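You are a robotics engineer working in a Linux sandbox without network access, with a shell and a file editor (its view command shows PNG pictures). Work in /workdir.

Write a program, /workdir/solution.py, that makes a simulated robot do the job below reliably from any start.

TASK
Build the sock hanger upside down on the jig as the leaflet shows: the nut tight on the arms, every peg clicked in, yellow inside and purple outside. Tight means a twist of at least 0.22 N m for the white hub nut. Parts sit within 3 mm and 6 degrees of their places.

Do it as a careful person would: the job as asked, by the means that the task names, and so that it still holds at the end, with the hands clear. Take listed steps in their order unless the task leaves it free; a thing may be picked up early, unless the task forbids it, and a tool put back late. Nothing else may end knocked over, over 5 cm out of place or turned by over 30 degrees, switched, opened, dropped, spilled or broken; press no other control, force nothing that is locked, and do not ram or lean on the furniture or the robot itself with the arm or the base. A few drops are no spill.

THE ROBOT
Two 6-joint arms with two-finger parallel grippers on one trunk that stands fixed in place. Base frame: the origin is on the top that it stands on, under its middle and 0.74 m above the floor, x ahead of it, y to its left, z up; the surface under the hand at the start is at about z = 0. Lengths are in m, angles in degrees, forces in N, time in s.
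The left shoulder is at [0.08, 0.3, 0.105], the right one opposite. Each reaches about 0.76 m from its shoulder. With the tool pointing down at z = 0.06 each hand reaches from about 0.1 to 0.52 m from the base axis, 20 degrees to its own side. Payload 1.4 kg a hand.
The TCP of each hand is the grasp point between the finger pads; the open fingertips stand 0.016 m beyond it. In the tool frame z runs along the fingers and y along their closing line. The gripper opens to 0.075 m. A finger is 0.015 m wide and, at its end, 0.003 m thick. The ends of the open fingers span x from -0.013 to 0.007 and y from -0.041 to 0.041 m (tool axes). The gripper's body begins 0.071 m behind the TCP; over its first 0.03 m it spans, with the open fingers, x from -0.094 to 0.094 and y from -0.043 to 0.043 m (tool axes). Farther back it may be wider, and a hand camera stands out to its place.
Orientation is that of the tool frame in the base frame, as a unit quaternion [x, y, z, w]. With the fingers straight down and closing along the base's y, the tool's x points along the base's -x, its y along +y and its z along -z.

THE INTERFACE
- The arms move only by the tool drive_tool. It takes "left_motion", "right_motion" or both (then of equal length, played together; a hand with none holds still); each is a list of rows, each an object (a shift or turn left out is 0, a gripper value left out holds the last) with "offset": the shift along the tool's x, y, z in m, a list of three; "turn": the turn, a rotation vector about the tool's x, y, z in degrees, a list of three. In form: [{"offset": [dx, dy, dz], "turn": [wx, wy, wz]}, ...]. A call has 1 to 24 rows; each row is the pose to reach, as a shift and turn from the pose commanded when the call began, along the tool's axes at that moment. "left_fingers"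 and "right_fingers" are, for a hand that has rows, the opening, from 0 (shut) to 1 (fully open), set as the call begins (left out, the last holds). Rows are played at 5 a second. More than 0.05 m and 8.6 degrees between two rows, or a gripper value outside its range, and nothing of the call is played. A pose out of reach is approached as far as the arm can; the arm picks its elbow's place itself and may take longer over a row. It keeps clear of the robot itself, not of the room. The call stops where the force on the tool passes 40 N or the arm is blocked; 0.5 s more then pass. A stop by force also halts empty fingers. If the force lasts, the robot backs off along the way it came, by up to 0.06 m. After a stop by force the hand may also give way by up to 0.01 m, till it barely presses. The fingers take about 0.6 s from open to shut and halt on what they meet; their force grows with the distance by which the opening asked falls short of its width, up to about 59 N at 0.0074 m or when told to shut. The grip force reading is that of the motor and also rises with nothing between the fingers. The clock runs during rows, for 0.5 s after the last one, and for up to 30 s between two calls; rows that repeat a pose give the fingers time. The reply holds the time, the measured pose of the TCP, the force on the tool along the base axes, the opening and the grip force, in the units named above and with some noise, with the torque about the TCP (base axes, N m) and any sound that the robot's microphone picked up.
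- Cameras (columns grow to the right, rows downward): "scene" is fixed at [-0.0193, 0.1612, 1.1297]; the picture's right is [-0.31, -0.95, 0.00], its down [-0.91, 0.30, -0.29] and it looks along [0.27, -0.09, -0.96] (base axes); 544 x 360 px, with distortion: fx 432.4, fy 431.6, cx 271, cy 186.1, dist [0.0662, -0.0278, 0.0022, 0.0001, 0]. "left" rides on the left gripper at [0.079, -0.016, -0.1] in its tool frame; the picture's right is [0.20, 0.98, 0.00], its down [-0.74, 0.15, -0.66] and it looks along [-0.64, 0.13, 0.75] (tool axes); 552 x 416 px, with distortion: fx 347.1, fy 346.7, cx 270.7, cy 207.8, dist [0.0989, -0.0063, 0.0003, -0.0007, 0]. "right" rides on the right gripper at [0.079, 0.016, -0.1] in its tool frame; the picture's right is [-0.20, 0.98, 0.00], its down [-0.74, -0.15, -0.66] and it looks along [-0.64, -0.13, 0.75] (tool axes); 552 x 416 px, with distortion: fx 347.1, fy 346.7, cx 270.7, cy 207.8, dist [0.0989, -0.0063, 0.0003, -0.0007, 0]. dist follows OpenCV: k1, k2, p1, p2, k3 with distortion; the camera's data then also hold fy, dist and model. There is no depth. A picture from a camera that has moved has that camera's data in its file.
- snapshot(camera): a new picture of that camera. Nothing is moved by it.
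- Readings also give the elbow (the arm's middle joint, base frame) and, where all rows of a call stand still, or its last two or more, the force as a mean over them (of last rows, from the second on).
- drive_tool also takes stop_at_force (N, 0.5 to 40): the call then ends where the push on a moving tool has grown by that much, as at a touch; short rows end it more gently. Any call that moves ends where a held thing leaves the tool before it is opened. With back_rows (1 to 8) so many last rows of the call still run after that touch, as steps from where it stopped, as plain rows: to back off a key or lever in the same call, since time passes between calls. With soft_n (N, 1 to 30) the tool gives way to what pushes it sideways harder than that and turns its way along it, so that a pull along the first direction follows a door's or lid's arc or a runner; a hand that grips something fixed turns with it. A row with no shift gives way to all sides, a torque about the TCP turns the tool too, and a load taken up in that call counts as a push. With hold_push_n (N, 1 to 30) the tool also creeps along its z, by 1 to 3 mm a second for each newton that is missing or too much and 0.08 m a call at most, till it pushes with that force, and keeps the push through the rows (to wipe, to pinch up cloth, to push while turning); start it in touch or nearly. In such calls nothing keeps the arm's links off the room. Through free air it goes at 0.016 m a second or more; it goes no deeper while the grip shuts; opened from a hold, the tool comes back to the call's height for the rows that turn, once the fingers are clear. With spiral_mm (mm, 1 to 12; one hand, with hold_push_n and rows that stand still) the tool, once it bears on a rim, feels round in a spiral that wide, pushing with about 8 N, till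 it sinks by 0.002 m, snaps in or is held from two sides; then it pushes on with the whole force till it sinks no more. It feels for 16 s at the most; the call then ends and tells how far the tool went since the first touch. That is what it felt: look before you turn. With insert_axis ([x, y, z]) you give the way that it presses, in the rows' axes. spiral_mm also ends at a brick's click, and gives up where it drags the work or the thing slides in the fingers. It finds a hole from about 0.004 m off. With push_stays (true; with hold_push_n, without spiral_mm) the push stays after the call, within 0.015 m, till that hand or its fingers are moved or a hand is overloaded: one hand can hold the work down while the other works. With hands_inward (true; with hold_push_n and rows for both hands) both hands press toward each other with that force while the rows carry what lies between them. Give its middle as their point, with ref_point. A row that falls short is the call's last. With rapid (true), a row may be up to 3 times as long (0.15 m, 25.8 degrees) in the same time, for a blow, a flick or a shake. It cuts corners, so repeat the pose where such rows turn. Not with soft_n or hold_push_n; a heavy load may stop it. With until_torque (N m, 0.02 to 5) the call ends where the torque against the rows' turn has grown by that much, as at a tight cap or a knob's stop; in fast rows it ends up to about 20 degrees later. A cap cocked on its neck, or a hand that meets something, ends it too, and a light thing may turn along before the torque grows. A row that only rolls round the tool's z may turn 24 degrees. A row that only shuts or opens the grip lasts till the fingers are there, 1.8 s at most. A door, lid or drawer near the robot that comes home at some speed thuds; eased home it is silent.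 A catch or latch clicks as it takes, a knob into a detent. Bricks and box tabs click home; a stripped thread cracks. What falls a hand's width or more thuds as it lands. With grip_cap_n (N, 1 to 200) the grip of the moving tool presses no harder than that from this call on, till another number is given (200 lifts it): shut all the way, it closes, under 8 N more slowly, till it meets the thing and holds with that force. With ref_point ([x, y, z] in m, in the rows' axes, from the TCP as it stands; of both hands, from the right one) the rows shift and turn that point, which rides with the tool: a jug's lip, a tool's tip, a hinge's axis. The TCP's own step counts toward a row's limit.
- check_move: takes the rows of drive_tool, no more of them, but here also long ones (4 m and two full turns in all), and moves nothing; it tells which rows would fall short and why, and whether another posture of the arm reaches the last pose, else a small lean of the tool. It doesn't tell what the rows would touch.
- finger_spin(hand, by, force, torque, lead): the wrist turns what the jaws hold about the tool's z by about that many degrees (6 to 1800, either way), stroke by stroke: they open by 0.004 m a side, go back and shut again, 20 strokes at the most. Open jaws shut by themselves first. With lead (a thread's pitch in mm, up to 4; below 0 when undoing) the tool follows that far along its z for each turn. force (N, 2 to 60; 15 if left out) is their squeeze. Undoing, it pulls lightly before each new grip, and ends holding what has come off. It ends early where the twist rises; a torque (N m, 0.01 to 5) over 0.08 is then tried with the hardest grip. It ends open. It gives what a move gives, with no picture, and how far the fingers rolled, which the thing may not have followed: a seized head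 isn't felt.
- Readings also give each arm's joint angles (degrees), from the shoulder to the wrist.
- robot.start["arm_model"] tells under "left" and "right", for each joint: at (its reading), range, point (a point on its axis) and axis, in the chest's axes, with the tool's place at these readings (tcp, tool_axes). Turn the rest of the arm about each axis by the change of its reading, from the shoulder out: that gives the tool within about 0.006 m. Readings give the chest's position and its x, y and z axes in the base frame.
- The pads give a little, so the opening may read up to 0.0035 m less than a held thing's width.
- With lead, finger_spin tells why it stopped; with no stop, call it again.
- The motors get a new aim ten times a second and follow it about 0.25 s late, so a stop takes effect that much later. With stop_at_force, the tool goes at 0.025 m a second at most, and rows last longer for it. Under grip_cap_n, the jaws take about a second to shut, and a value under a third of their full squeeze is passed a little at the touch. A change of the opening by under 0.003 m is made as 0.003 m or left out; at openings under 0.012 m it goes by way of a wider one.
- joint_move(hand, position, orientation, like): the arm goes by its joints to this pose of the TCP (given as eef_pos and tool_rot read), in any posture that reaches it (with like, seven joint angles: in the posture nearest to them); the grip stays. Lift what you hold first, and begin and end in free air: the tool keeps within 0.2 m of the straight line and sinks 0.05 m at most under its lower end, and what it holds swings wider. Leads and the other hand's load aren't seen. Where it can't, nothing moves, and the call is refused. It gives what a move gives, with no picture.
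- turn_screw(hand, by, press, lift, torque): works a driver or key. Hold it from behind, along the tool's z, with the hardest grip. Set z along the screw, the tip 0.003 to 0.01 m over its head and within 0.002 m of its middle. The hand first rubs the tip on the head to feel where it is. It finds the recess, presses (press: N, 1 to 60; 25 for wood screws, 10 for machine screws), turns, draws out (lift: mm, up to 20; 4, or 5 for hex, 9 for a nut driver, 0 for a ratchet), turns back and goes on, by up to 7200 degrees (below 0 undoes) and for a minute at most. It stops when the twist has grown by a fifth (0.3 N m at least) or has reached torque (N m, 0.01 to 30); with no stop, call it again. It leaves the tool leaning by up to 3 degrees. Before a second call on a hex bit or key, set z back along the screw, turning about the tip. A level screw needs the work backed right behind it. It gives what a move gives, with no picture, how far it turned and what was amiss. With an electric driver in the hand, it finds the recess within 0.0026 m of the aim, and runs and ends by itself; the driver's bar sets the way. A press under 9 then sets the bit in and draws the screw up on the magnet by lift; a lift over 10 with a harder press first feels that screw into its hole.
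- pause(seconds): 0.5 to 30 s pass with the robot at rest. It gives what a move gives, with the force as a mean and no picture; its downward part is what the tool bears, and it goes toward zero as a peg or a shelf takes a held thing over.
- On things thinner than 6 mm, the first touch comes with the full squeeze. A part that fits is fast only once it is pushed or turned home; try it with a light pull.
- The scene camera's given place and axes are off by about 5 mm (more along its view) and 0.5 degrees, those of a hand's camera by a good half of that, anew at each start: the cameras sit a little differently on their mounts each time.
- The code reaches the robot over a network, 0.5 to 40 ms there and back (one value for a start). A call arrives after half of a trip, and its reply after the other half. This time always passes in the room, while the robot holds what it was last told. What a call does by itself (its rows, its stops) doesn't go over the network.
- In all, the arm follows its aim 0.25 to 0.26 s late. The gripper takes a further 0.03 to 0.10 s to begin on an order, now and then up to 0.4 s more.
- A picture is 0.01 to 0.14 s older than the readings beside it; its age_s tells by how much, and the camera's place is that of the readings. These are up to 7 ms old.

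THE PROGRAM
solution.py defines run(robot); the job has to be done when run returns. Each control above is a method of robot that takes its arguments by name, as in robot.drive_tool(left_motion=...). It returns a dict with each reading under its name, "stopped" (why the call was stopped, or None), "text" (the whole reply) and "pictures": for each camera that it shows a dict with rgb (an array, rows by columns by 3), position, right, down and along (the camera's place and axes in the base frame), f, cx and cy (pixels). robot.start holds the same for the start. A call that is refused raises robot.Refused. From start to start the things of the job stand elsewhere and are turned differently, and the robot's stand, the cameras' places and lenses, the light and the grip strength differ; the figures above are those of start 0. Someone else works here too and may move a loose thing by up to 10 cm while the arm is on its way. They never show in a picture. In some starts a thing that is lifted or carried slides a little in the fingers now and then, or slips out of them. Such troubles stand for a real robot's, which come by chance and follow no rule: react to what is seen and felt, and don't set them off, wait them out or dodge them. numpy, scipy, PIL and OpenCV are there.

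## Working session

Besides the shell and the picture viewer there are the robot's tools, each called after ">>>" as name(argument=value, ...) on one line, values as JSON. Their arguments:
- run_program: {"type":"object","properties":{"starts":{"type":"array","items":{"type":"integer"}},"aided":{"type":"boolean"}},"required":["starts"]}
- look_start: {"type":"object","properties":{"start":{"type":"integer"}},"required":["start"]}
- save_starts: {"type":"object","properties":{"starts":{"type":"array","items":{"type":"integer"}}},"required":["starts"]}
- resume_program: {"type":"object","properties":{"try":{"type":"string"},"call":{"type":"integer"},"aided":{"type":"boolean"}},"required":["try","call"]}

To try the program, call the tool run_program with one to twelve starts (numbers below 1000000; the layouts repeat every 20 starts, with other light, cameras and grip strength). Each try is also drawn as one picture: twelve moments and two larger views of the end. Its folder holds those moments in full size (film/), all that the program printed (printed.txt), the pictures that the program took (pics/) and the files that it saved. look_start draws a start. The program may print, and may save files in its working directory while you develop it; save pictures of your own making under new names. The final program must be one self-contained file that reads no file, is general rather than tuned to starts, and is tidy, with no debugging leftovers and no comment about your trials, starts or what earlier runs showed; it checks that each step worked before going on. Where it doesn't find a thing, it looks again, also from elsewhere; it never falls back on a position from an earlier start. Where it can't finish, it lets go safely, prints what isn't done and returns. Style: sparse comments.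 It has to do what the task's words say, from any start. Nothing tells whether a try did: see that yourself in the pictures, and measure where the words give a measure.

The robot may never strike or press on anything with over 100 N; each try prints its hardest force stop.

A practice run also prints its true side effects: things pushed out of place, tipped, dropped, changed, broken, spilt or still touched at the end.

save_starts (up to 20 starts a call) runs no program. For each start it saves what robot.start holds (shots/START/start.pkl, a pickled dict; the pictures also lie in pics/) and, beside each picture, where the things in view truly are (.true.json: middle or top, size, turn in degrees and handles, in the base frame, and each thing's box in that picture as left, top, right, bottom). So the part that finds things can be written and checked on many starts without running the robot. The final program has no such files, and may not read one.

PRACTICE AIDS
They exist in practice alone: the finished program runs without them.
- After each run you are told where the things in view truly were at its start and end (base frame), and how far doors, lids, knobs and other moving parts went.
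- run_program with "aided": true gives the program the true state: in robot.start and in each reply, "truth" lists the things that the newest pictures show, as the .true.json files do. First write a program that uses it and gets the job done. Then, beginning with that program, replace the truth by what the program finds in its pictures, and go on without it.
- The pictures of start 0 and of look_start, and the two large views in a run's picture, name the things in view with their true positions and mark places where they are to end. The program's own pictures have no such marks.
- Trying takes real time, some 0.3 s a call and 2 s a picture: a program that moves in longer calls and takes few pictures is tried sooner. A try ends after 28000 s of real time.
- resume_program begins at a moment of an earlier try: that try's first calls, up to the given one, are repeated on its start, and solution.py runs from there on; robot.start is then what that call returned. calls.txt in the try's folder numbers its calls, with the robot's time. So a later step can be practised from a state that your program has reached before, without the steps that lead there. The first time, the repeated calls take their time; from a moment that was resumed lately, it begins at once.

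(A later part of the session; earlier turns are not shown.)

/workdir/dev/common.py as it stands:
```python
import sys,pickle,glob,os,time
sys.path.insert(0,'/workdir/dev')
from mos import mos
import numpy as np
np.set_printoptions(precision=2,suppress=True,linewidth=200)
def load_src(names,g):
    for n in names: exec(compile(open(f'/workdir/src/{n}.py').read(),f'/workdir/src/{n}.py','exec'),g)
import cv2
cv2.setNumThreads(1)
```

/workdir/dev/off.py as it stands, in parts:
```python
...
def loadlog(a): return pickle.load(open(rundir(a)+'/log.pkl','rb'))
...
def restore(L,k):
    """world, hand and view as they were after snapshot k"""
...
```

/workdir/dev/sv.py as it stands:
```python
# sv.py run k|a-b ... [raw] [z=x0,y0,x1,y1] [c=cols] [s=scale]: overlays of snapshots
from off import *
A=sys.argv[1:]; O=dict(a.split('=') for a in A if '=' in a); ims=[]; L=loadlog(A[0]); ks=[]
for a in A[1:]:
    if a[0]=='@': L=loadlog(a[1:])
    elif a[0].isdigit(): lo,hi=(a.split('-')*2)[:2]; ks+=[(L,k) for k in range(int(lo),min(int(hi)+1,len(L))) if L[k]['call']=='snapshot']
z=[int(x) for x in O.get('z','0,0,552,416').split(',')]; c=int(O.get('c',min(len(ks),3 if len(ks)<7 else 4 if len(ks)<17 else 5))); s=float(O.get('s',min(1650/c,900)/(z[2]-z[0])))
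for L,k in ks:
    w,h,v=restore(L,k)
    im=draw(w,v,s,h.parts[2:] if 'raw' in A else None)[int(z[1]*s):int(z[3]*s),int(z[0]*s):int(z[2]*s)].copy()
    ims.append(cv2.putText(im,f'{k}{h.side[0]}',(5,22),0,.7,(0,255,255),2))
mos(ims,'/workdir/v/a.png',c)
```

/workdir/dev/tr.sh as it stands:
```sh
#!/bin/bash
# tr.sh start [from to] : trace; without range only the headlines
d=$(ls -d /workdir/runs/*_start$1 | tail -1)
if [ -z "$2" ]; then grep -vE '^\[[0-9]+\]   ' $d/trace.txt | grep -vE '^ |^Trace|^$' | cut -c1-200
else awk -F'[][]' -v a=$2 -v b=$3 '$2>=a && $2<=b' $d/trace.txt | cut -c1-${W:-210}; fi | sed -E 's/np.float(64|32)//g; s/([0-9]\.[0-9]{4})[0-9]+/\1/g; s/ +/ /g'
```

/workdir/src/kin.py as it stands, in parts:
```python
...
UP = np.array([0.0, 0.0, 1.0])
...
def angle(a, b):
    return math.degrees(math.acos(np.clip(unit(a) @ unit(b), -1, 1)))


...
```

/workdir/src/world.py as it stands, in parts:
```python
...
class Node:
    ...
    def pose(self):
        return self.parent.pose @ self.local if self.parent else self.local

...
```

```bash
cd /workdir && W=170 dev/tr.sh 2 141 151; python3 dev/sv.py 2 114-116 128 140-151 c=4 z=60,0,480,330
```

```text
[141] r 248.3 tcp [440.62 28.23 113.1 ] lag [ 0.11 0.27 -3.1 ] F [1.1, -0.4, 0.6] M [-0.01, 0.04, 0.02] w 0.0132 51.3 
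[142] slip 0.3236 0.6737 [ -0.31 0.34 1.85 -4.22 79.36 -13.39]
[142] look arm* 68 s68 r22 x0|arm 92 s83 r5 x18|hub 66 s33 r7 x11|arm* 68 s68 r22 x0 +0pegs
[143] r 249.4 tcp [438.63 28.12 100.14] lag [0.27 0.29 4.09] F [2.2, 2.0, 0.5] M [0.01, 0.05, -0.02] w 0.0132 51.2 
[144] slip 0.546 0.7045 [ 8.73 -4.33 -2.45 -226.08 -2.61 0.14]
[144] look arm 89 s51 r4 x15|hub 63 s43 r6 x14 +0pegs
[145] r 252.6 tcp [433.23 23.7 103.63] lag [-0.75 -0.82 1.16] F [1.0, 1.5, 0.3] M [-0.05, 0.03, 0.07] w 0.0132 51.1 settle [-0.75 -0.78 1.21]
[146] r 255.3 tcp [433.24 23.63 103.92] lag [-0.81 -0.77 0.83] F [2.1, 1.4, -0.6] M [0.01, 0.03, 0.02] w 0.0132 50.4 settle [-0.76 -0.71 0.91]
[147] r 258.1 tcp [433.36 23.18 104.34] lag [-0.91 -0.27 0.43] F [0.1, -0.7, -0.8] M [0.0, -0.01, -0.02] w 0.0132 51 settle [-0.88 -0.27 0.49]
[148] r 260.8 tcp [434.52 22.02 103.59] lag [-2.16 0.79 1.28] F [-1.7, -1.0, -1.5] M [0.04, -0.03, -0.02] w 0.0132 50.7 settle [-2.04 0.9 1.24]
[148] above [ 2.06 -0.81 10.7 ]
[149] r 262.3 tcp [434.25 23.34 97.8 ] lag [-2.81 0.31 -7.47] F [0.6, -0.2, 2.1] M [-0.12, 0.1, 0.04] w 0.0132 50.7 
[150] r 264.9 tcp [434.68 22.44 97.51] lag [ -4.92 -0.97 -10.47] F [-2.6, -3.8, -0.8] M [0.03, -0.02, 0.01] w 0.0132 51.4 
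[151] look arm 87 s42 r4 x5|hub 62 s48 r5 x17 +0pegs
[151] down [ 3.01 -0.38 4.7 ]
```

View /workdir/v/a.png

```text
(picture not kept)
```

```bash
cd /workdir && ls runs | tail -3 && python3 dev/sv.py 2 114-127 140-142 c=4 z=170,70,330,290 raw && cat > dev/ih.py <<'E'
# ih.py start a b: believed vs true place of the things that move
from off import *
L=loadlog(sys.argv[1]); last={}
for k in range(int(sys.argv[2]),int(sys.argv[3])+1):
    e=L[k]
    if 'state' not in e: continue
    w,h,v=restore(L,k); o=[]
    for t in w.parts:
        if t.known and np.linalg.norm(t.centre-h.pose[:3,3])<.06:
            c=[x for x in e['r'].get('truth',[]) if x['name'].endswith(t.kind.name)]
            if c: c=min(c,key=lambda x:np.linalg.norm(x['centre']-t.centre)); o+=[str(t),(t.centre-c['centre'])*1e3,'size',np.array(c['size'])*1e3,'tilt',round(angle(t.pose[:3,2],UP),1)]
    print(k,*o)
E
python3 dev/ih.py 2 104 151
```

```text
014_start5
015_start5
016_start2
104
106 arm [ 0.34 -1.03 -0.45] size [123.  14.  15.] tilt 0.0
108 arm [ 0.33 -1.04 -0.46] size [123.  14.  15.] tilt 0.0
114 arm [ 0.74 -0.15 -0.58] size [123.  14.  15.] tilt 0.0
116 arm [ 0.9   1.55 -0.59] size [123.  14.  15.] tilt 6.5
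118 arm [ 0.32  1.21 -1.22] size [123.  14.  15.] tilt 0.7
125 arm [ 0.95  0.75 -1.17] size [123.  14.  15.] tilt 0.0
128 arm [ 0.94  1.32 -1.43] size [123.  14.  15.] tilt 0.3
130
132 arm [-0.03  0.25 -0.44] size [123.  14.  15.] tilt 0.1
134 arm [ 0.11  0.22 -0.42] size [123.  14.  15.] tilt 0.1
140 arm [-0.19  0.05  0.55] size [123.  14.  15.] tilt 0.5
142 arm [ 1.44  1.37 -1.23] size [123.  14.  15.] tilt 3.8
144 arm [10.58  3.18 -3.44] size [123.  14.  15.] tilt 12.9
151 arm [10.49  3.34 -3.7 ] size [123.  14.  15.] tilt 1.0
```

View /workdir/v/a.png

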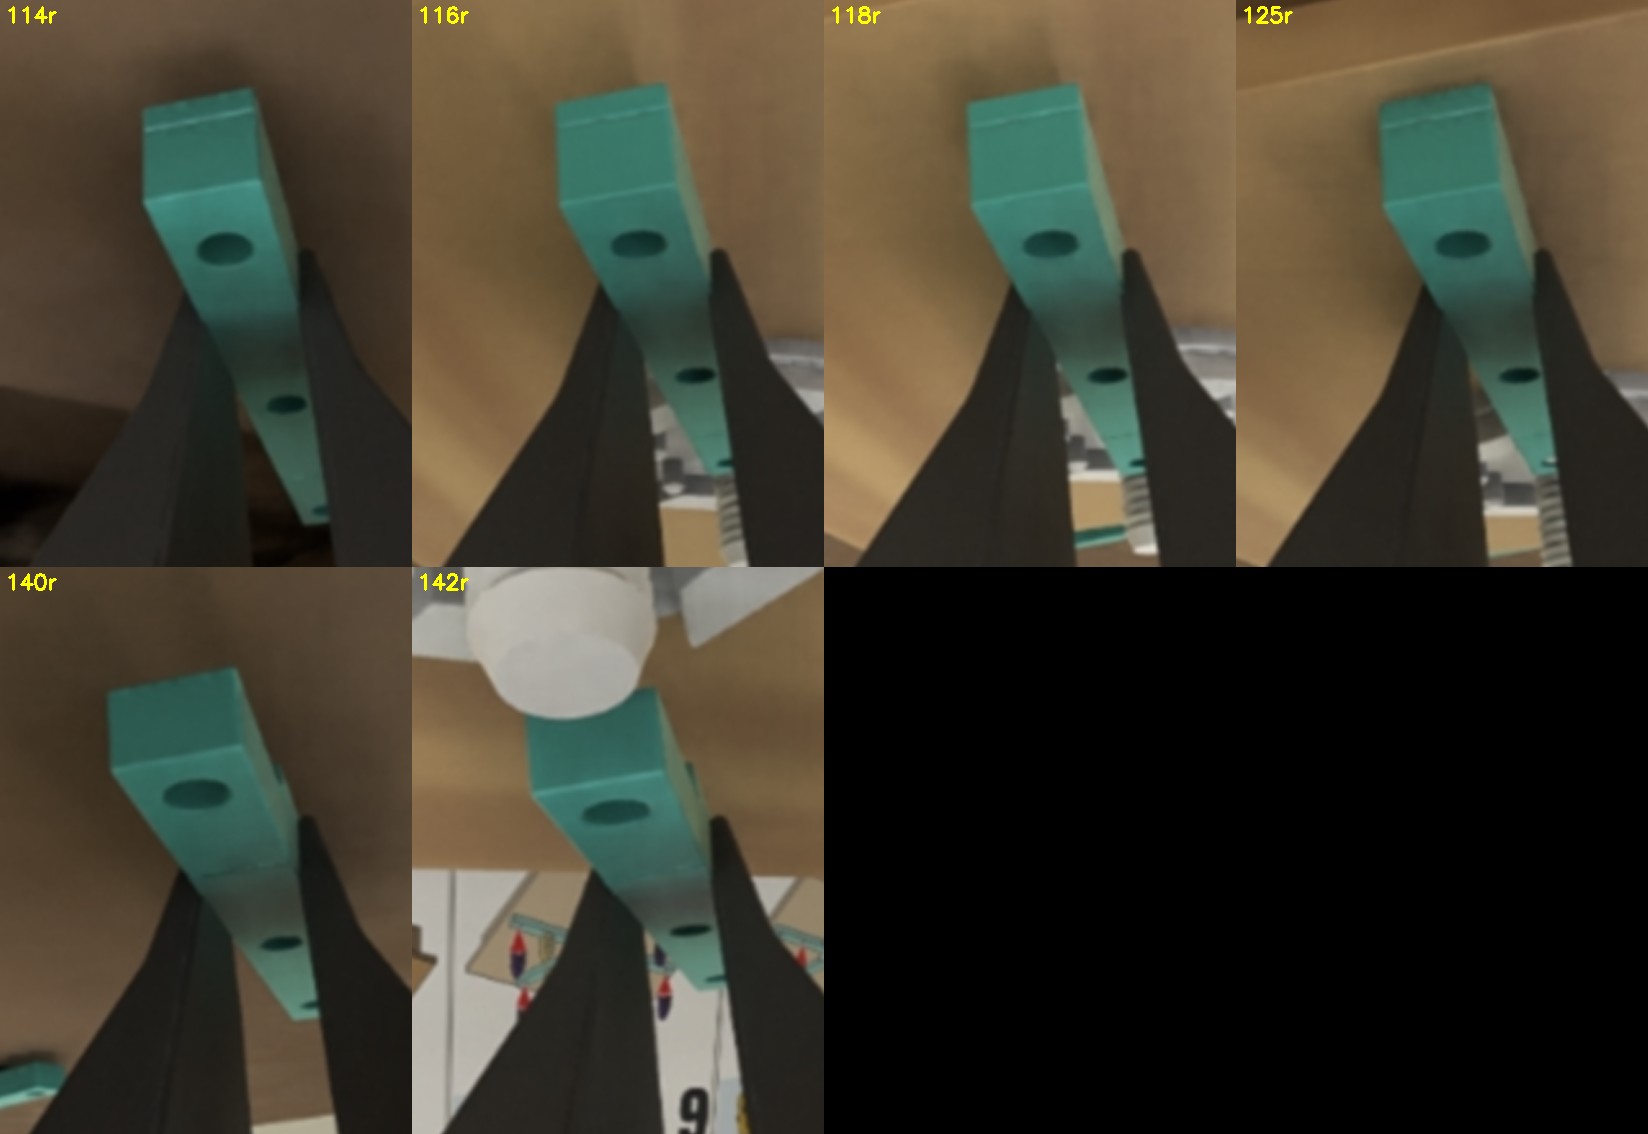

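```bash
cd /workdir; wc -l src/*.py dev/*; nproc; free -g
```

```text
     180 src/kin.py
     107 src/look.py
      91 src/models.py
     280 src/motion.py
     241 src/plan.py
     132 src/shape.py
     250 src/task.py
     180 src/vision.py
     630 src/world.py
       9 dev/c1.py
      13 dev/c10.py
      14 dev/c11.py
      13 dev/c12.py
       7 dev/c13.py
      26 dev/c2.py
      18 dev/c3.py
      16 dev/c4.py
      44 dev/c5.py
      12 dev/c6.py
      21 dev/c7.py
      23 dev/c8.py
      39 dev/c9.py
    2582 dev/cams.pkl
       9 dev/common.py
       9 dev/ed.py
   13128 dev/fingers.pkl
      16 dev/g1.py
     162 dev/geo.py
      14 dev/h1.py
      42 dev/h2.py
       2 dev/hubposes.pkl
      12 dev/ih.py
      14 dev/k1.py
      13 dev/k2.py
      10 dev/k3.py
       6 dev/k4.py
      15 dev/k5.py
     146 dev/kin_old.py
       3 dev/mk.sh
      16 dev/mos.py
      83 dev/off.py
      12 dev/p1.py
      17 dev/p2.py
       0 dev/par.json
       3 dev/par.sh
      72 dev/rec.py
       5 dev/res.py
     117 dev/shape_old.py
      12 dev/sv.py
      22 dev/t1.py
      13 dev/t2.py
      23 dev/t3.py
      38 dev/t4.py
       4 dev/t5.py
       5 dev/tr.sh
      57 dev/x1.py
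      27 dev/x2.py
      27 dev/x3.py
      19 dev/x4.py
      17 dev/x5.py
      11 dev/x6.py
      18 dev/x7.py
      20 dev/x8.py
      21 dev/x9.py
      45 dev/xlib.py
   19233 total
2
               total        used        free      shared  buff/cache   available
Mem:               3           0           3           0           0           3
Swap:              0           0           0
```

```bash
cd /workdir; cat src/kin.py src/shape.py src/models.py
```

```text
import contextlib
import functools
import itertools
import math
from collections import namedtuple

import cv2
import numpy as np
from scipy.optimize import linear_sum_assignment
from scipy.sparse.csgraph import dijkstra
from scipy.spatial.transform import Rotation

UP = np.array([0.0, 0.0, 1.0])
SIDE = {"left": 1.0, "right": -1.0}


# ---------------------------------------------------------------- geometry

def unit(v):
    v = np.asarray(v, float)
    return v / (np.linalg.norm(v) + 1e-12)


def wrap(deg, period=360.0):
    return (deg + period / 2) % period - period / 2


def rotation(vec):
    return cv2.Rodrigues(np.asarray(vec, float))[0]


def rotvec(R):
    return Rotation.from_matrix(R).as_rotvec()


def about(axis, deg):
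    return rotation(unit(axis) * math.radians(deg))


def pose(R=None, p=(0, 0, 0)):
    T = np.eye(4)
    if R is not None:
        T[:3, :3] = R
    T[:3, 3] = p
    return T


def flat(x, y, z, yaw):
    return pose(about(UP, yaw), (x, y, z))


def inv(T):
    return pose(T[:3, :3].T, -T[:3, :3].T @ T[:3, 3])


def apply(T, pts):
    return np.asarray(pts, float) @ T[:3, :3].T + T[:3, 3]


def shifted(T, d):
    return pose(T[:3, :3], T[:3, 3] + d)


def nudged(T, twist):
    return T @ pose(rotation(twist[3:]), twist[:3])


def spun(T, axis, deg, centre):
    return pose(about(axis, deg), centre) @ shifted(T, -np.asarray(centre))


def adjoint(T):
    A = np.zeros((6, 6))
    A[:3, :3] = A[3:, 3:] = T[:3, :3]
    A[:3, 3:] = np.cross(T[:3, 3], T[:3, :3].T).T
    return A


def heading(v):
    return math.degrees(math.atan2(v[1], v[0]))


def direction(deg):
    return np.array([math.cos(math.radians(deg)), math.sin(math.radians(deg)), 0.0])


def angle(a, b):
    return math.degrees(math.acos(np.clip(unit(a) @ unit(b), -1, 1)))


def gap(A, B):
    """Distance (m) and angle (degrees) between two poses."""
    cos = (np.trace(A[:3, :3].T @ B[:3, :3]) - 1) / 2
    return np.linalg.norm(A[:3, 3] - B[:3, 3]), math.degrees(math.acos(np.clip(cos, -1, 1)))


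def between(A, B, s):
    turn = rotvec(A[:3, :3].T @ B[:3, :3])
    return pose(A[:3, :3] @ rotation(turn * s), A[:3, 3] * (1 - s) + B[:3, 3] * s)


def frame(z, x_hint, p):
    z = unit(z)
    y = unit(np.cross(z, x_hint))
    return pose(np.column_stack([np.cross(y, z), y, z]), p)


def downward(p, yaw, lean=0.0):
    """Tool pose with the camera facing along yaw and the fingers leaning that way."""
    R = about(UP, yaw) @ about((0, 1, 0), 180.0 - lean)
    return pose(R, p)


# -------------------------------------------------------------- kinematics

JOINT_LOW = np.array([-148.0, -88.0, 2.0, -88.0, 2.0, -118.0])
JOINT_HIGH = np.array([173.0, 118.0, 175.0, 88.0, 178.0, 118.0])
JOINT_ZERO = np.array([0.0, 0.0, 90.0, 90.0, 90.0, 0.0])
JOINT_POINTS = np.array([[0.06, 0.3, 0.064], [0.08, 0.3, 0.105], [0.08, 0.3, 0.369],
                         [0.325, 0.3, 0.429], [0.325, 0.3, 0.355], [0.325, 0.3, 0.355]])
JOINT_AXES = np.array([[0, 0, -1], [0, 1, 0], [0, 1, 0], [0, 1, 0], [1, 0, 0], [0, 0, 1]], float)
TCP_AT_ZERO = np.array([0.281, 0.3, 0.1887])
WRIST_IN_TOOL = np.array([-0.044, 0.0, -0.1663])
LINK_RADII = np.array([49, 42, 42, 42, 44, 55, 45, 38, 38, 46, 42]) / 1000


def chain(side, q):
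    """Tool pose, and a point on and the direction of every joint axis."""
    s = SIDE[side]
    R, t = np.eye(3), np.zeros(3)
    points, axes = np.empty((6, 3)), np.empty((6, 3))
    for k, turn in enumerate(np.radians(q - JOINT_ZERO)):
        point, axis = JOINT_POINTS[k] * (1, s, 1), JOINT_AXES[k] * (s, 1, s)
        points[k], axes[k] = R @ point + t, R @ axis
        R = R @ rotation(axis * turn)
        t = points[k] - R @ point
    return pose(R * (-1, 1, -1), R @ (TCP_AT_ZERO * (1, s, 1)) + t), points, axes


def forward(side, q):
    return chain(side, q)[0]


def inverse(side, T, bias=0.0):
    """Elbow-up joint angles for tool poses, and the degrees left to the nearest limit."""
    s = SIDE[side]
    wrist = T[..., :3, :3] @ WRIST_IN_TOOL + T[..., :3, 3] - (0.06, 0.3 * s, 0.105)
    azimuth = np.arctan2(wrist[..., 1], wrist[..., 0])
    cos, sin = np.cos(azimuth)[..., None], np.sin(azimuth)[..., None]
    R = T[..., :3, :3] * (-1, 1, -1)
    ahead, aside = cos * R[..., 0, :] + sin * R[..., 1, :], cos * R[..., 1, :] - sin * R[..., 0, :]
    pitch = np.arctan2(ahead[..., 2], R[..., 2, 2])
    sway = np.arcsin(np.clip(-aside[..., 2], -1, 1))
    roll = np.arctan2(aside[..., 0], aside[..., 1])
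    r = np.hypot(wrist[..., 0], wrist[..., 1]) - 0.02 + 0.074 * np.sin(pitch)
    h = wrist[..., 2] + 0.074 * np.cos(pitch)
    upper, fore, crook = 0.264, math.hypot(0.245, 0.06), math.atan2(0.06, 0.245)
    stretch = (r * r + h * h - upper ** 2 - fore ** 2) / (2 * upper * fore)
    bend = np.arccos(np.clip(stretch, -1, 1))
    shoulder = np.arctan2(r, h) - np.arctan2(fore * np.sin(bend), upper + fore * np.cos(bend))
    elbow = bend + crook
    nod = (pitch - shoulder - elbow) % (2 * math.pi) - math.pi
    q = np.degrees(np.stack([-s * azimuth, shoulder, elbow, nod, s * sway, s * roll], -1))
    q += np.subtract((0, 0, 0, 0, 90, 0), bias)
    room = np.minimum(q - JOINT_LOW, JOINT_HIGH - q).min(-1)
    return q, np.minimum(room, 500 * (1 - stretch))


def twists(points, axes):
    """Base-frame twists, as columns, of turns by one degree about the given axes."""
    return np.vstack([np.cross(points, axes).T, np.transpose(axes)]) * math.radians(1)


def gravity_torques(side, q):
    tool, points, axes = chain(side, q)
    centres = np.array([(points[1] + points[2]) / 2, (points[2] + points[3]) / 2, points[4],
                        apply(tool, (-0.035, 0, -0.1))])
    borne = (np.arange(6)[:, None] <= (1, 2, 3, 5)) * np.array([1.3, 1.0, 0.6, 0.8]) * 9.8
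    levers = borne @ centres - borne.sum(1, keepdims=True) * points
    return (np.cross(levers, -UP) * axes).sum(1)


# ------------------------------------------------------------------ shapes
# Solids are convex lofts through rings of corners; their sizes are in mm.

def ring(x, y, z, r, n=16):
    a = np.arange(n) * 2 * math.pi / n
    return np.column_stack([x + r * np.cos(a), y + r * np.sin(a), np.full(n, float(z))])


def oblong(x0, x1, y0, y1, z):
    return np.array([[x0, y0, z], [x1, y0, z], [x1, y1, z], [x0, y1, z]], float)


def box(x0, x1, y0, y1, z0, z1):
    return np.array([oblong(x0, x1, y0, y1, z0), oblong(x0, x1, y0, y1, z1)])


def slab(length, width, z0, z1):
    return box(-length / 2, length / 2, -width / 2, width / 2, z0, z1)


def lathe(profile, x=0.0, y=0.0, n=16):
    return np.array([ring(x, y, z, r, n) for r, z in profile])


def extruded(outline_xz, width):
    return np.array([[(x, y, z) for x, z in outline_xz] for y in (-width / 2, width / 2)], float)


def mirrored(half, width):
    return extruded(half + [(-x, z) for x, z in half[::-1]], width)


def rod(a, b, r):
    axis = np.subtract(b, a)
    return apply(frame(axis, (0.01, 1, 0.02), a), lathe([(r, 0), (r, np.linalg.norm(axis))], n=10))


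class Shape:
    """Convex solids and hole rims, with points sampled along their edges."""

    def __init__(self, solids, rims=(), step=0.8):
        self.solids = [np.asarray(s, float) / 1000 for s in solids]
        self.corners = np.concatenate([s.reshape(-1, 3) for s in self.solids])
        self.splits = np.cumsum([s.size // 3 for s in self.solids])[:-1]
        self.low, self.high = self.corners.min(0), self.corners.max(0)
        self.centre = (self.low + self.high) / 2
        self.radius = np.linalg.norm(self.corners - self.centre, axis=1).max()
        planes, self.first, edges = [], [], []
        for solid in self.solids:
            self.first.append(len(planes))
            self._add_solid(solid, planes, edges)
        for loop, normal in rims:
            loop, normal = np.asarray(loop) / 1000, np.array(normal, float)
            for a, b in zip(loop, np.roll(loop, -1, 0)):
                land = unit((a + b) / 2 - loop.mean(0))
                edges.append((a, b, normal, land, -normal, land, True))
        self.planes = np.array(planes)
        self._sample(edges, step / 1000)

    @staticmethod
    def _add_solid(solid, planes, edges):
        rings, n = solid.shape[:2]
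        pts = solid.reshape(-1, 3)
        faces = [list(range(n)), list(range((rings - 1) * n, rings * n))]
        faces += [[r * n + i, r * n + (i + 1) % n, (r + 1) * n + (i + 1) % n, (r + 1) * n + i]
                  for r in range(rings - 1) for i in range(n)]
        sides = {}
        for face in faces:
            middle = pts[face].mean(0)
            spokes = pts[face] - middle
            normal = unit(np.cross(spokes, np.roll(spokes, -1, 0)).sum(0) * 1e6)
            normal *= np.sign(normal @ (middle - pts.mean(0)))
            planes.append([*normal, -normal @ middle])
            for i, j in zip(face, face[1:] + face[:1]):
                land = unit(np.cross(normal, pts[j] - pts[i]))
                land *= np.sign(land @ (middle - pts[i]))
                sides.setdefault((min(i, j), max(i, j)), []).extend([normal, land])
        edges += [(pts[i], pts[j], *both, False) for (i, j), both in sides.items()]

    def _sample(self, edges, step):
        a, b, n1, land1, n2, land2, rim = (np.array(column) for column in zip(*edges))
        length = np.linalg.norm(b - a, axis=1)
        count = np.maximum(1, np.round(length / step)).astype(int)
        e = np.repeat(np.arange(len(a)), count)
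        t = np.concatenate([(np.arange(c) + 0.5) / c for c in count])[:, None]
        pts = a[e] * (1 - t) + b[e] * t
        keep = np.ones(len(e), bool)
        for normal, land in ((n1, land1), (n2, land2)):
            keep &= self.distance(pts - 1e-4 * land[e] - 3e-5 * normal[e]) > 0
        keep |= rim[e]
        e = e[keep]
        self.ends, self.edge, self.along = (a, b), e, t[keep]  # DEV
        self.points, self.rim = pts[keep], rim[e]
        self.tangents = ((b - a) / count[:, None])[e]
        self.normals, self.lands = (n1[e], n2[e]), (land1[e], land2[e])
        self.sharp = ((n1 * n2).sum(1) < 0.5)[e] & ~self.rim
        self.rank = (np.arange(len(e)) * 0.618034) % 1
        self.probes = np.concatenate([self.corners, self.points[::5]])

    def distance(self, pts):
        d = pts @ self.planes[:, :3].T + self.planes[:, 3]
        return np.maximum.reduceat(d, self.first, axis=1).min(1)

    def clearance(self, pts, cap):
        near = ((pts > self.low - cap) & (pts < self.high + cap)).all(1)
        return min(cap, self.distance(pts[near]).min()) if near.any() else cap

    def blocks(self, eye, pts):
        """Whether a solid lies between the eye and each point."""
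        rays = pts - eye + 1e-12
        low, high = (self.low - eye) / rays, (self.high - eye) / rays
        hit = np.minimum(low, high).max(1).clip(0) < np.maximum(low, high).min(1).clip(None, 1)
        if hit.any():
            start = (self.planes[:, :3] @ eye + self.planes[:, 3] + 4e-5).astype(np.float32)
            rate = (rays[hit] @ self.planes[:, :3].T + 1e-12).astype(np.float32)
            t = -start / rate
            enter = np.maximum.reduceat(np.where(rate < 0, t, 0), self.first, axis=1)
            leave = np.minimum.reduceat(np.where(rate > 0, t, 9), self.first, axis=1)
            end = 1 - 0.0006 / np.linalg.norm(rays[hit], axis=1, keepdims=True)
            hit[hit] = (np.maximum(enter, 0) < np.minimum(leave, end)).any(1)
        return hit

    def outline(self, eye):
        """Edge samples that face the eye, which are silhouette, and the way onto their face."""
        look = eye - self.points
        front1, front2 = ((look * n).sum(1) > 0 for n in self.normals)
        contour = np.where(self.rim, front1, front1 != front2)
        index = np.flatnonzero(contour | (self.sharp & front1 & front2))
        land = np.where(front1[index, None], self.lands[0][index], self.lands[1][index])
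        return index, contour[index], land


# ------------------------------------------------------------------ models

JIG_TOP, TRAY_TOP, BLOCK_TOP = 70.0, 16.0, 64.0
PIN_RADIUS, ARM_HEIGHT, STEM = 24.0, 15.0, 9.5
PEG_HOLES = {"yellow": 56.0, "purple": 102.0}
TRAY_HOLES = [(x, y, TRAY_TOP) for x in (-75, -25, 25, 75) for y in (-48, 0, 48)]
LEAFLET_FACE = pose(np.column_stack([(0, -1, 0), (0.5, 0, 0.866), (-0.866, 0, 0.5)]), (0, 0, 2))
LEAFLET_SHEET, LEAFLET_SQUARE = (-210, 210, 0, 297), (107, 197, 22, 106)

PEG_SOLIDS = [lathe([(6.4, 0), (6.4, 2)]),
              mirrored([(6.9, 2), (8.6, 11), (6.3, 42), (3.6, 52)], 11.8),
              lathe([(2.0, -9.5), (3.0, -7.5), (3.0, 0)], n=12)]
FINGER_RINGS = np.array([oblong(-6, 6.2, 0, 2.8, 15.9), oblong(-26.2, 6.5, 0, 7.4, -11),
                         oblong(-75.6, 6.3, 6, 24, -50.5), oblong(-95, 6, 7, 28, -62)])
FINGER_SOLIDS = [FINGER_RINGS[k:k + 2] for k in range(3)]


def hub_solids():
    solids = [lathe([(42, 0), (42, 4)], n=48), lathe([(7.7, 4), (7.7, 38.5), (5.8, 40.7)]),
              slab(46, 11.8, -9.4, 0)]
    wedge = np.array([[(28.1, -7.2, z), (38.8, -13.4, z), (38.8, 13.4, z), (28.1, 7.2, z)]
                      for z in (4, 11.1)])
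    pin = lathe([(2.8, 4), (2.8, 12), (1.8, 13)], PIN_RADIUS, n=12)
    for k in range(6):
        solids += [wedge @ about(UP, 60 * k + 30).T, pin @ about(UP, 60 * k).T]
    bends = np.radians(np.arange(0, 271, 30))
    hook = [(0, 0, -9)] + [(16 * math.sin(a), 0, 16 * math.cos(a) - 39) for a in bends]
    return solids + [rod(a, b, 2.7) for a, b in zip(hook, hook[1:])]


class Kind:
    """A sort of thing: its shape, the coloured marks it is found by and the ways it rests."""

    def __init__(self, name, shape, error, score, marks=None, rests=((0, 0),), period=360,
                 twins=(), play=(0, 0, 0, 0, 0, 0), fitted_above=-1.0, odd_rests=()):
        self.score = score
        self.name, self.shape, self.marks, self.period = name, shape, marks or shape, period
        self.twins, self.play, self.fitted_above = twins, spread(*play), fitted_above
        self.steady = [self.resting(*rest) for rest in rests]
        self.rests = self.steady + [self.resting(*rest) for rest in odd_rests]
        turn = math.degrees(error / 1000 / shape.radius)
        A = adjoint(pose(None, shape.centre))
        self.noise = A @ spread(error, error, error, turn, turn, turn) @ A.T

    def resting(self, tilt, roll):
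        R = about((1, 0, 0), tilt) @ about(UP, roll)
        x, y, _ = R @ self.shape.centre
        return pose(R, (-x, -y, -(self.shape.corners @ R[2]).min() if tilt else 0.0))


def spread(x, y, z, tilt_x, tilt_y, yaw):
    """Covariance of a pose from deviations in mm and degrees."""
    return np.diag(np.r_[np.array([x, y, z]) / 1000, np.radians([tilt_x, tilt_y, yaw])] ** 2)


def slotted(name, solids, length, width, top, error):
    slot = slab(length, width, top - 0.1, top)
    return Kind(name, Shape(solids, [(slot[1], UP)], 1.2), error, 0.78, Shape([slot]),
                period=180, fitted_above=0.05)


JIG = slotted("jig", [slab(290, 270, 58, JIG_TOP), box(100, 120, -125, 125, 0, 58),
                      box(-120, -100, -125, 125, 0, 58)], 47.2, 13.1, JIG_TOP, 0.3)
BLOCK = slotted("block", [slab(90, 60, 0, BLOCK_TOP)], 52, 16, BLOCK_TOP, 0.5)
TRAY = Kind("tray", Shape([slab(190, 132, 0, TRAY_TOP)], step=1.2), 0.5, 0.8,
            Shape([PEG_SOLIDS[1] + hole for hole in TRAY_HOLES], step=5), period=180,
            fitted_above=0.0155)
LEAFLET = Kind("leaflet", Shape([apply(LEAFLET_FACE, box(*LEAFLET_SHEET, -2, 0)),
                                 box(4, 150, -210, 210, 0, 1)],
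                                [(apply(LEAFLET_FACE, oblong(*LEAFLET_SQUARE, 0)),
                                  LEAFLET_FACE[:3, 2])], 1.5), 3.0, 0.55, fitted_above=0.0015)
HUB = Kind("hub", Shape(hub_solids()), 0.15, 0.55, play=(0.7, 0.7, 0.7, 2.5, 2.5, 10),
           rests=[(55, 10), (55, 170)] + [(139.5, roll) for roll in range(30, 360, 60)],
           odd_rests=[(0, 0)],
           twins=[flat(0, 0, 0, yaw) for yaw in range(60, 360, 60)])
ARM = Kind("arm", Shape([box(-8.5, 22, -7, 7, 4, ARM_HEIGHT), box(22, 114, -7, 7, 0, ARM_HEIGHT)],
                        [(ring(x, 0, ARM_HEIGHT, 3.4), UP) for x in (0, *PEG_HOLES.values())]
                        + [(ring(x, 0, 0 if x else 4, 3.4), -UP) for x in (0, *PEG_HOLES.values())]),
           0.1, 0.68, rests=[(0, 0), (90, 0), (-90, 0), (180, 0)],
           twins=[spun(spun(np.eye(4), (1, 0, 0), roll, (0, 0, 0.0075)), UP, yaw, (0.05275, 0, 0))
                  for roll in (0, 90, 180, 270) for yaw in (0, 180)][1:])
NUT = Kind("nut", Shape([lathe([(27, 0), (27, 3.7)], n=40), lathe([(17.2, 3.7), (17.2, 22)], n=32)],
                        [(ring(0, 0, 22, 8.3, 24), UP), (ring(0, 0, 0, 8.3, 24), -UP)]),
           0.15, 0.58, rests=[(0, 0), (118, 0), (180, 0)])
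PEG = Kind("peg", Shape(PEG_SOLIDS), 0.25, 0.5, rests=[(90, 0), (94, 90)],
           play=(0.3, 0.3, 0, 1, 1, 3))
FINGERS = [Kind("finger", Shape([solid * (1, s, 1) for solid in FINGER_SOLIDS]), 0.3, 0.5,
                fitted_above=-0.045) for s in (1, -1)]
RAIL = Kind("rail", Shape([box(-95, 7, -50, 50, -85, -59)], step=5), 1.0, 1.0)
```

```bash
cd /workdir; cat src/vision.py
```

```text
# ---------------------------------------------------------------- pictures

Edges = namedtuple("Edges", "points tangents lands contour rim share")
Fit = namedtuple("Fit", "pose step cov score count")


def ramp(values, zero, one):
    return np.clip((values - zero) / (one - zero), 0, 1)


class View:
    """An undistorted picture of a hand camera, with a soft mask for each colour."""

    def __init__(self, picture, hand):
        self.hand, self.posture = hand, hand.posture
        self.focal = np.array([picture["f"], picture.get("fy", picture["f"])])
        self.middle = np.array([picture["cx"], picture["cy"]])
        self.size = picture["rgb"].shape[1::-1]
        K = np.column_stack([np.eye(3, 2) * self.focal, (*self.middle, 1)])
        dist = np.array(picture.get("dist", np.zeros(5)), float)
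        source = cv2.initUndistortRectifyMap(K, dist, None, K, self.size, cv2.CV_32FC2)[0]
        self.inside = ((source > 3) & (source < np.subtract(self.size, 4))).all(2)
        rgb = cv2.remap(np.float32(picture["rgb"]), source, None, cv2.INTER_CUBIC,
                        borderMode=cv2.BORDER_REPLICATE)
        self.image = cv2.GaussianBlur(rgb, (0, 0), 0.7).clip(1)
        self.gripper = self.silhouette(hand.parts, 5)
        grey = np.median(self.image[self.gripper], axis=0)
        self.gripper |= self._limbs()
        self.colours = self._classify(grey)

    def _limbs(self):
        canvas = np.zeros(self.size[::-1], np.uint8)
        for hand in (self.hand, self.hand.other):
            for centre, radius in zip(hand.links(hand.posture.joints)[1], LINK_RADII):
                if apply(inv(self.camera), centre)[2] > 0.05:
                    cv2.circle(canvas, self.project(centre).astype(int).tolist(),
                               int(radius * self.pixels_per_metre(centre)), 1, -1)
        return canvas > 0

    def _classify(self, grey):
        rgb = self.image / grey
        hue, saturation, value = cv2.split(cv2.cvtColor(rgb, cv2.COLOR_RGB2HSV))
        self.warmth = (rgb[..., 0] - rgb[..., 2]) / value

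        def tinted(centre, width, pale, full):
            return (ramp(abs(hue - centre), width + 4, width) * ramp(saturation, pale, full)
                    * ramp(value, 0.6, 0.9))

        around = cv2.morphologyEx(value * (self.warmth > 0.2), cv2.MORPH_CLOSE, np.ones((45, 45)))
        colours = {"teal": tinted(175, 32, 0.15, 0.3), "purple": tinted(272, 32, 0.25, 0.4),
                   "yellow": tinted(51, 13, 0.55, 0.72),
                   "white": ramp(self.warmth, 0.2, 0.1) * ramp(saturation, 0.33, 0.25)
                   * ramp(value, 1.3, 1.7) * ~self.gripper,
                   "black": ramp(value, 1.9, 1.4) * ramp(saturation, 0.35, 0.22),
                   "slot": ramp(value / around.clip(0.1), 0.8, 0.65) * ~self.gripper
                   * (self.warmth > 0.15)}
        colours["pegs"] = np.maximum(colours["yellow"], colours["purple"])
        return {name: np.float32(mask) for name, mask in colours.items()}

    @property
    def camera(self):
        return self.hand.camera.pose

    def project(self, pts):
        seen = apply(inv(self.camera), pts)
        return seen[..., :2] / seen[..., 2:].clip(0.005) * self.focal + self.middle

    def pixels_per_metre(self, point):
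        return self.focal[0] / max(apply(inv(self.camera), point)[2], 0.05)

    def ground(self, uv, height):
        """Where the rays through these pixels come down to a height."""
        camera = self.camera
        rays = (uv - self.middle) / self.focal @ camera[:3, :2].T + camera[:3, 2]
        return camera[:3, 3] + rays * (height - camera[2, 3]) / rays[..., 2:].clip(None, -0.01)

    def lookup(self, image, uv):
        u, v = np.moveaxis(np.clip(uv + 0.5, 0, np.subtract(self.size, 1)).astype(int), -1, 0)
        return image[v, u]

    def paint(self, canvas, shape, T, corner=(0, 0), scale=1.0):
        uv = (self.project(apply(T, shape.corners)) - corner) * scale
        for part in np.split(np.int32(uv.clip(-4000, 4000) * 8), shape.splits):
            cv2.fillConvexPoly(canvas, cv2.convexHull(part), 1, shift=3)
        return canvas

    def silhouette(self, things, grow):
        canvas = np.zeros(self.size[::-1], np.uint8)
        for thing in things:
            self.paint(canvas, thing.kind.shape, thing.pose)
        return cv2.dilate(canvas, np.ones((2 * grow + 1, 2 * grow + 1))) > 0

    def on_wood(self, blob):
        """How much of a blob's surroundings has the warm tone of the table."""
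        around = (cv2.dilate(np.uint8(blob), np.ones((9, 9))) > 0) & ~blob & ~self.gripper
        return ramp((self.inside & (self.warmth > 0.2))[around].sum() / (around.sum() + 1), 0.2, 0.6)

    def _peaks(self, uv, normals, reach, colour, outer):
        """Places and strengths of the picture's edges along each normal."""
        steps = np.arange(-math.ceil(reach) - 2, math.ceil(reach) + 2.1, 0.5)
        grid = np.float32(uv[:, None] + normals[:, None] * steps[:, None])
        along = np.float32(normals[:, None, ::-1] * (1.2, -1.2))
        profile = sum(cv2.remap(self.image, grid + k * along, None, cv2.INTER_CUBIC,
                                borderMode=cv2.BORDER_REPLICATE) for k in (-1, 0, 1)) / 3
        slope = np.linalg.norm(profile[:, 4:-2] - profile[:, 2:-4], axis=2)
        before, here, after = slope[:, :-2], slope[:, 1:-1], slope[:, 2:]
        strength = ramp(here, 2.0, 8.0) * (here > before) * (here >= after)
        strength *= 0.6 + 0.4 * here / (here.max(1, keepdims=True) + 1e-6)
        if colour:
            mask = cv2.remap(self.colours[colour], grid, None, cv2.INTER_LINEAR)
            strength *= mask[:, :-8] * (1 - 0.5 * mask[:, 8:] * outer[:, None])
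        bend = np.minimum(before - 2 * here + after, -1e-6)
        return steps[4:-4] + np.clip(0.25 * (before - after) / bend, -0.3, 0.3), strength

    def fit(self, edges, colour, prior, cov, start, reach):
        """The pose near the prior that lays the model's edges on the picture's."""
        shift = inv(prior) @ start
        step = np.r_[shift[:3, 3], rotvec(shift[:3, :3]), 0.0]
        stiffness = np.eye(7) / 0.3 ** 2  # the seventh unknown is the bloom of bright outlines
        stiffness[:6, :6] = np.linalg.inv(cov)
        back = inv(self.camera)
        for width in np.geomspace(max(reach, 2.0), 1.5, 2 + int(2.5 * math.log(max(reach / 2, 1)))):
            T = nudged(prior, step[:6])
            uv, ahead, inward = self.project(apply(T, [
                edges.points, edges.points + edges.tangents, edges.points + 1e-4 * edges.lands]))
            normals = (ahead - uv)[:, ::-1] * (1, -1)
            normals *= np.where((normals * (inward - uv)).sum(1) > 0, -1, 1)[:, None]
            normals /= np.linalg.norm(normals, axis=1, keepdims=True) + 1e-9
            seen = apply(back @ T, edges.points)
            depth = seen[:, 2:].clip(0.005)
            rate = np.column_stack([normals, -(normals * seen[:, :2] / depth).sum(1)])
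            rate = rate * self.focal[0] / depth @ (back @ prior)[:3, :3]
            lever = edges.points @ rotation(step[3:6]).T
            J = np.column_stack([rate, np.cross(lever, rate), edges.contour])
            places, strength = self._peaks(uv, normals, 1.3 * width, colour,
                                           edges.contour & ~edges.rim)
            places += (J @ step)[:, None]
            for _ in range(3):
                match = strength * np.exp(-((places - (J @ step)[:, None]) / width) ** 2)
                best = np.arange(len(J)), match.argmax(1)
                weighted = J.T * match[best] * min(1, 80 / len(J)) / (0.4 * width) ** 2
                firmness = weighted @ J + stiffness
                step = np.linalg.solve(firmness, weighted @ places[best])
        return Fit(nudged(prior, step[:6]), step[:6], np.linalg.inv(firmness)[:6, :6],
                   match[best].mean(), len(J))


class Patch:
    """The part of a colour mask around a point, on which silhouettes are tried out."""

    def __init__(self, view, mask, centre, radius, reach, hidden):
        self.view = view
        size = radius * view.pixels_per_metre(centre)
        self.scale = min(1.0, 40 / size)
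        self.reach = math.ceil(reach * self.scale)
        half = math.ceil(1.5 * size * self.scale) + self.reach
        steps = np.arange(-half, half + 1) / self.scale
        uv = view.project(centre) + np.stack(np.meshgrid(steps, steps), -1)
        self.corner = uv[self.reach, self.reach]
        spots = view.ground(uv[1::3, 1::3], centre[2])
        clear = np.float32(~hidden(spots.reshape(-1, 3))).reshape(spots.shape[:2])
        inside, colour = view.lookup(view.inside, uv), view.lookup(mask, uv)
        self.clear = np.maximum(cv2.resize(clear, uv.shape[:2]), colour) * inside
        self.votes = (2 * colour - 1) * self.clear

    def match(self, marks, T):
        """Best shift of the marks: explained area, pose, share in sight and share in colour."""
        canvas = np.zeros(np.subtract(self.votes.shape, 2 * self.reach), np.float32)
        self.view.paint(canvas, marks, T, self.corner, self.scale)
        steps = np.linspace(-1, 1, 2 * self.reach + 1) ** 2
        area = canvas.sum() + 1e-6
        gains = cv2.matchTemplate(self.votes, canvas, cv2.TM_CCORR)
        x, y = cv2.minMaxLoc(gains - 0.03 * area * (steps + steps[:, None]))[3]
        clear = (self.clear[y:y + len(canvas), x:x + len(canvas)] * canvas).sum() + 1e-6
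        centre = apply(T, marks.centre)
        uv = self.view.project(centre) + (np.array([x, y]) - self.reach) / self.scale
        moved = shifted(T, self.view.ground(uv, centre[2]) - centre)
        return gains[y, x] / self.scale ** 2, moved, clear / area, (1 + gains[y, x] / clear) / 2
```

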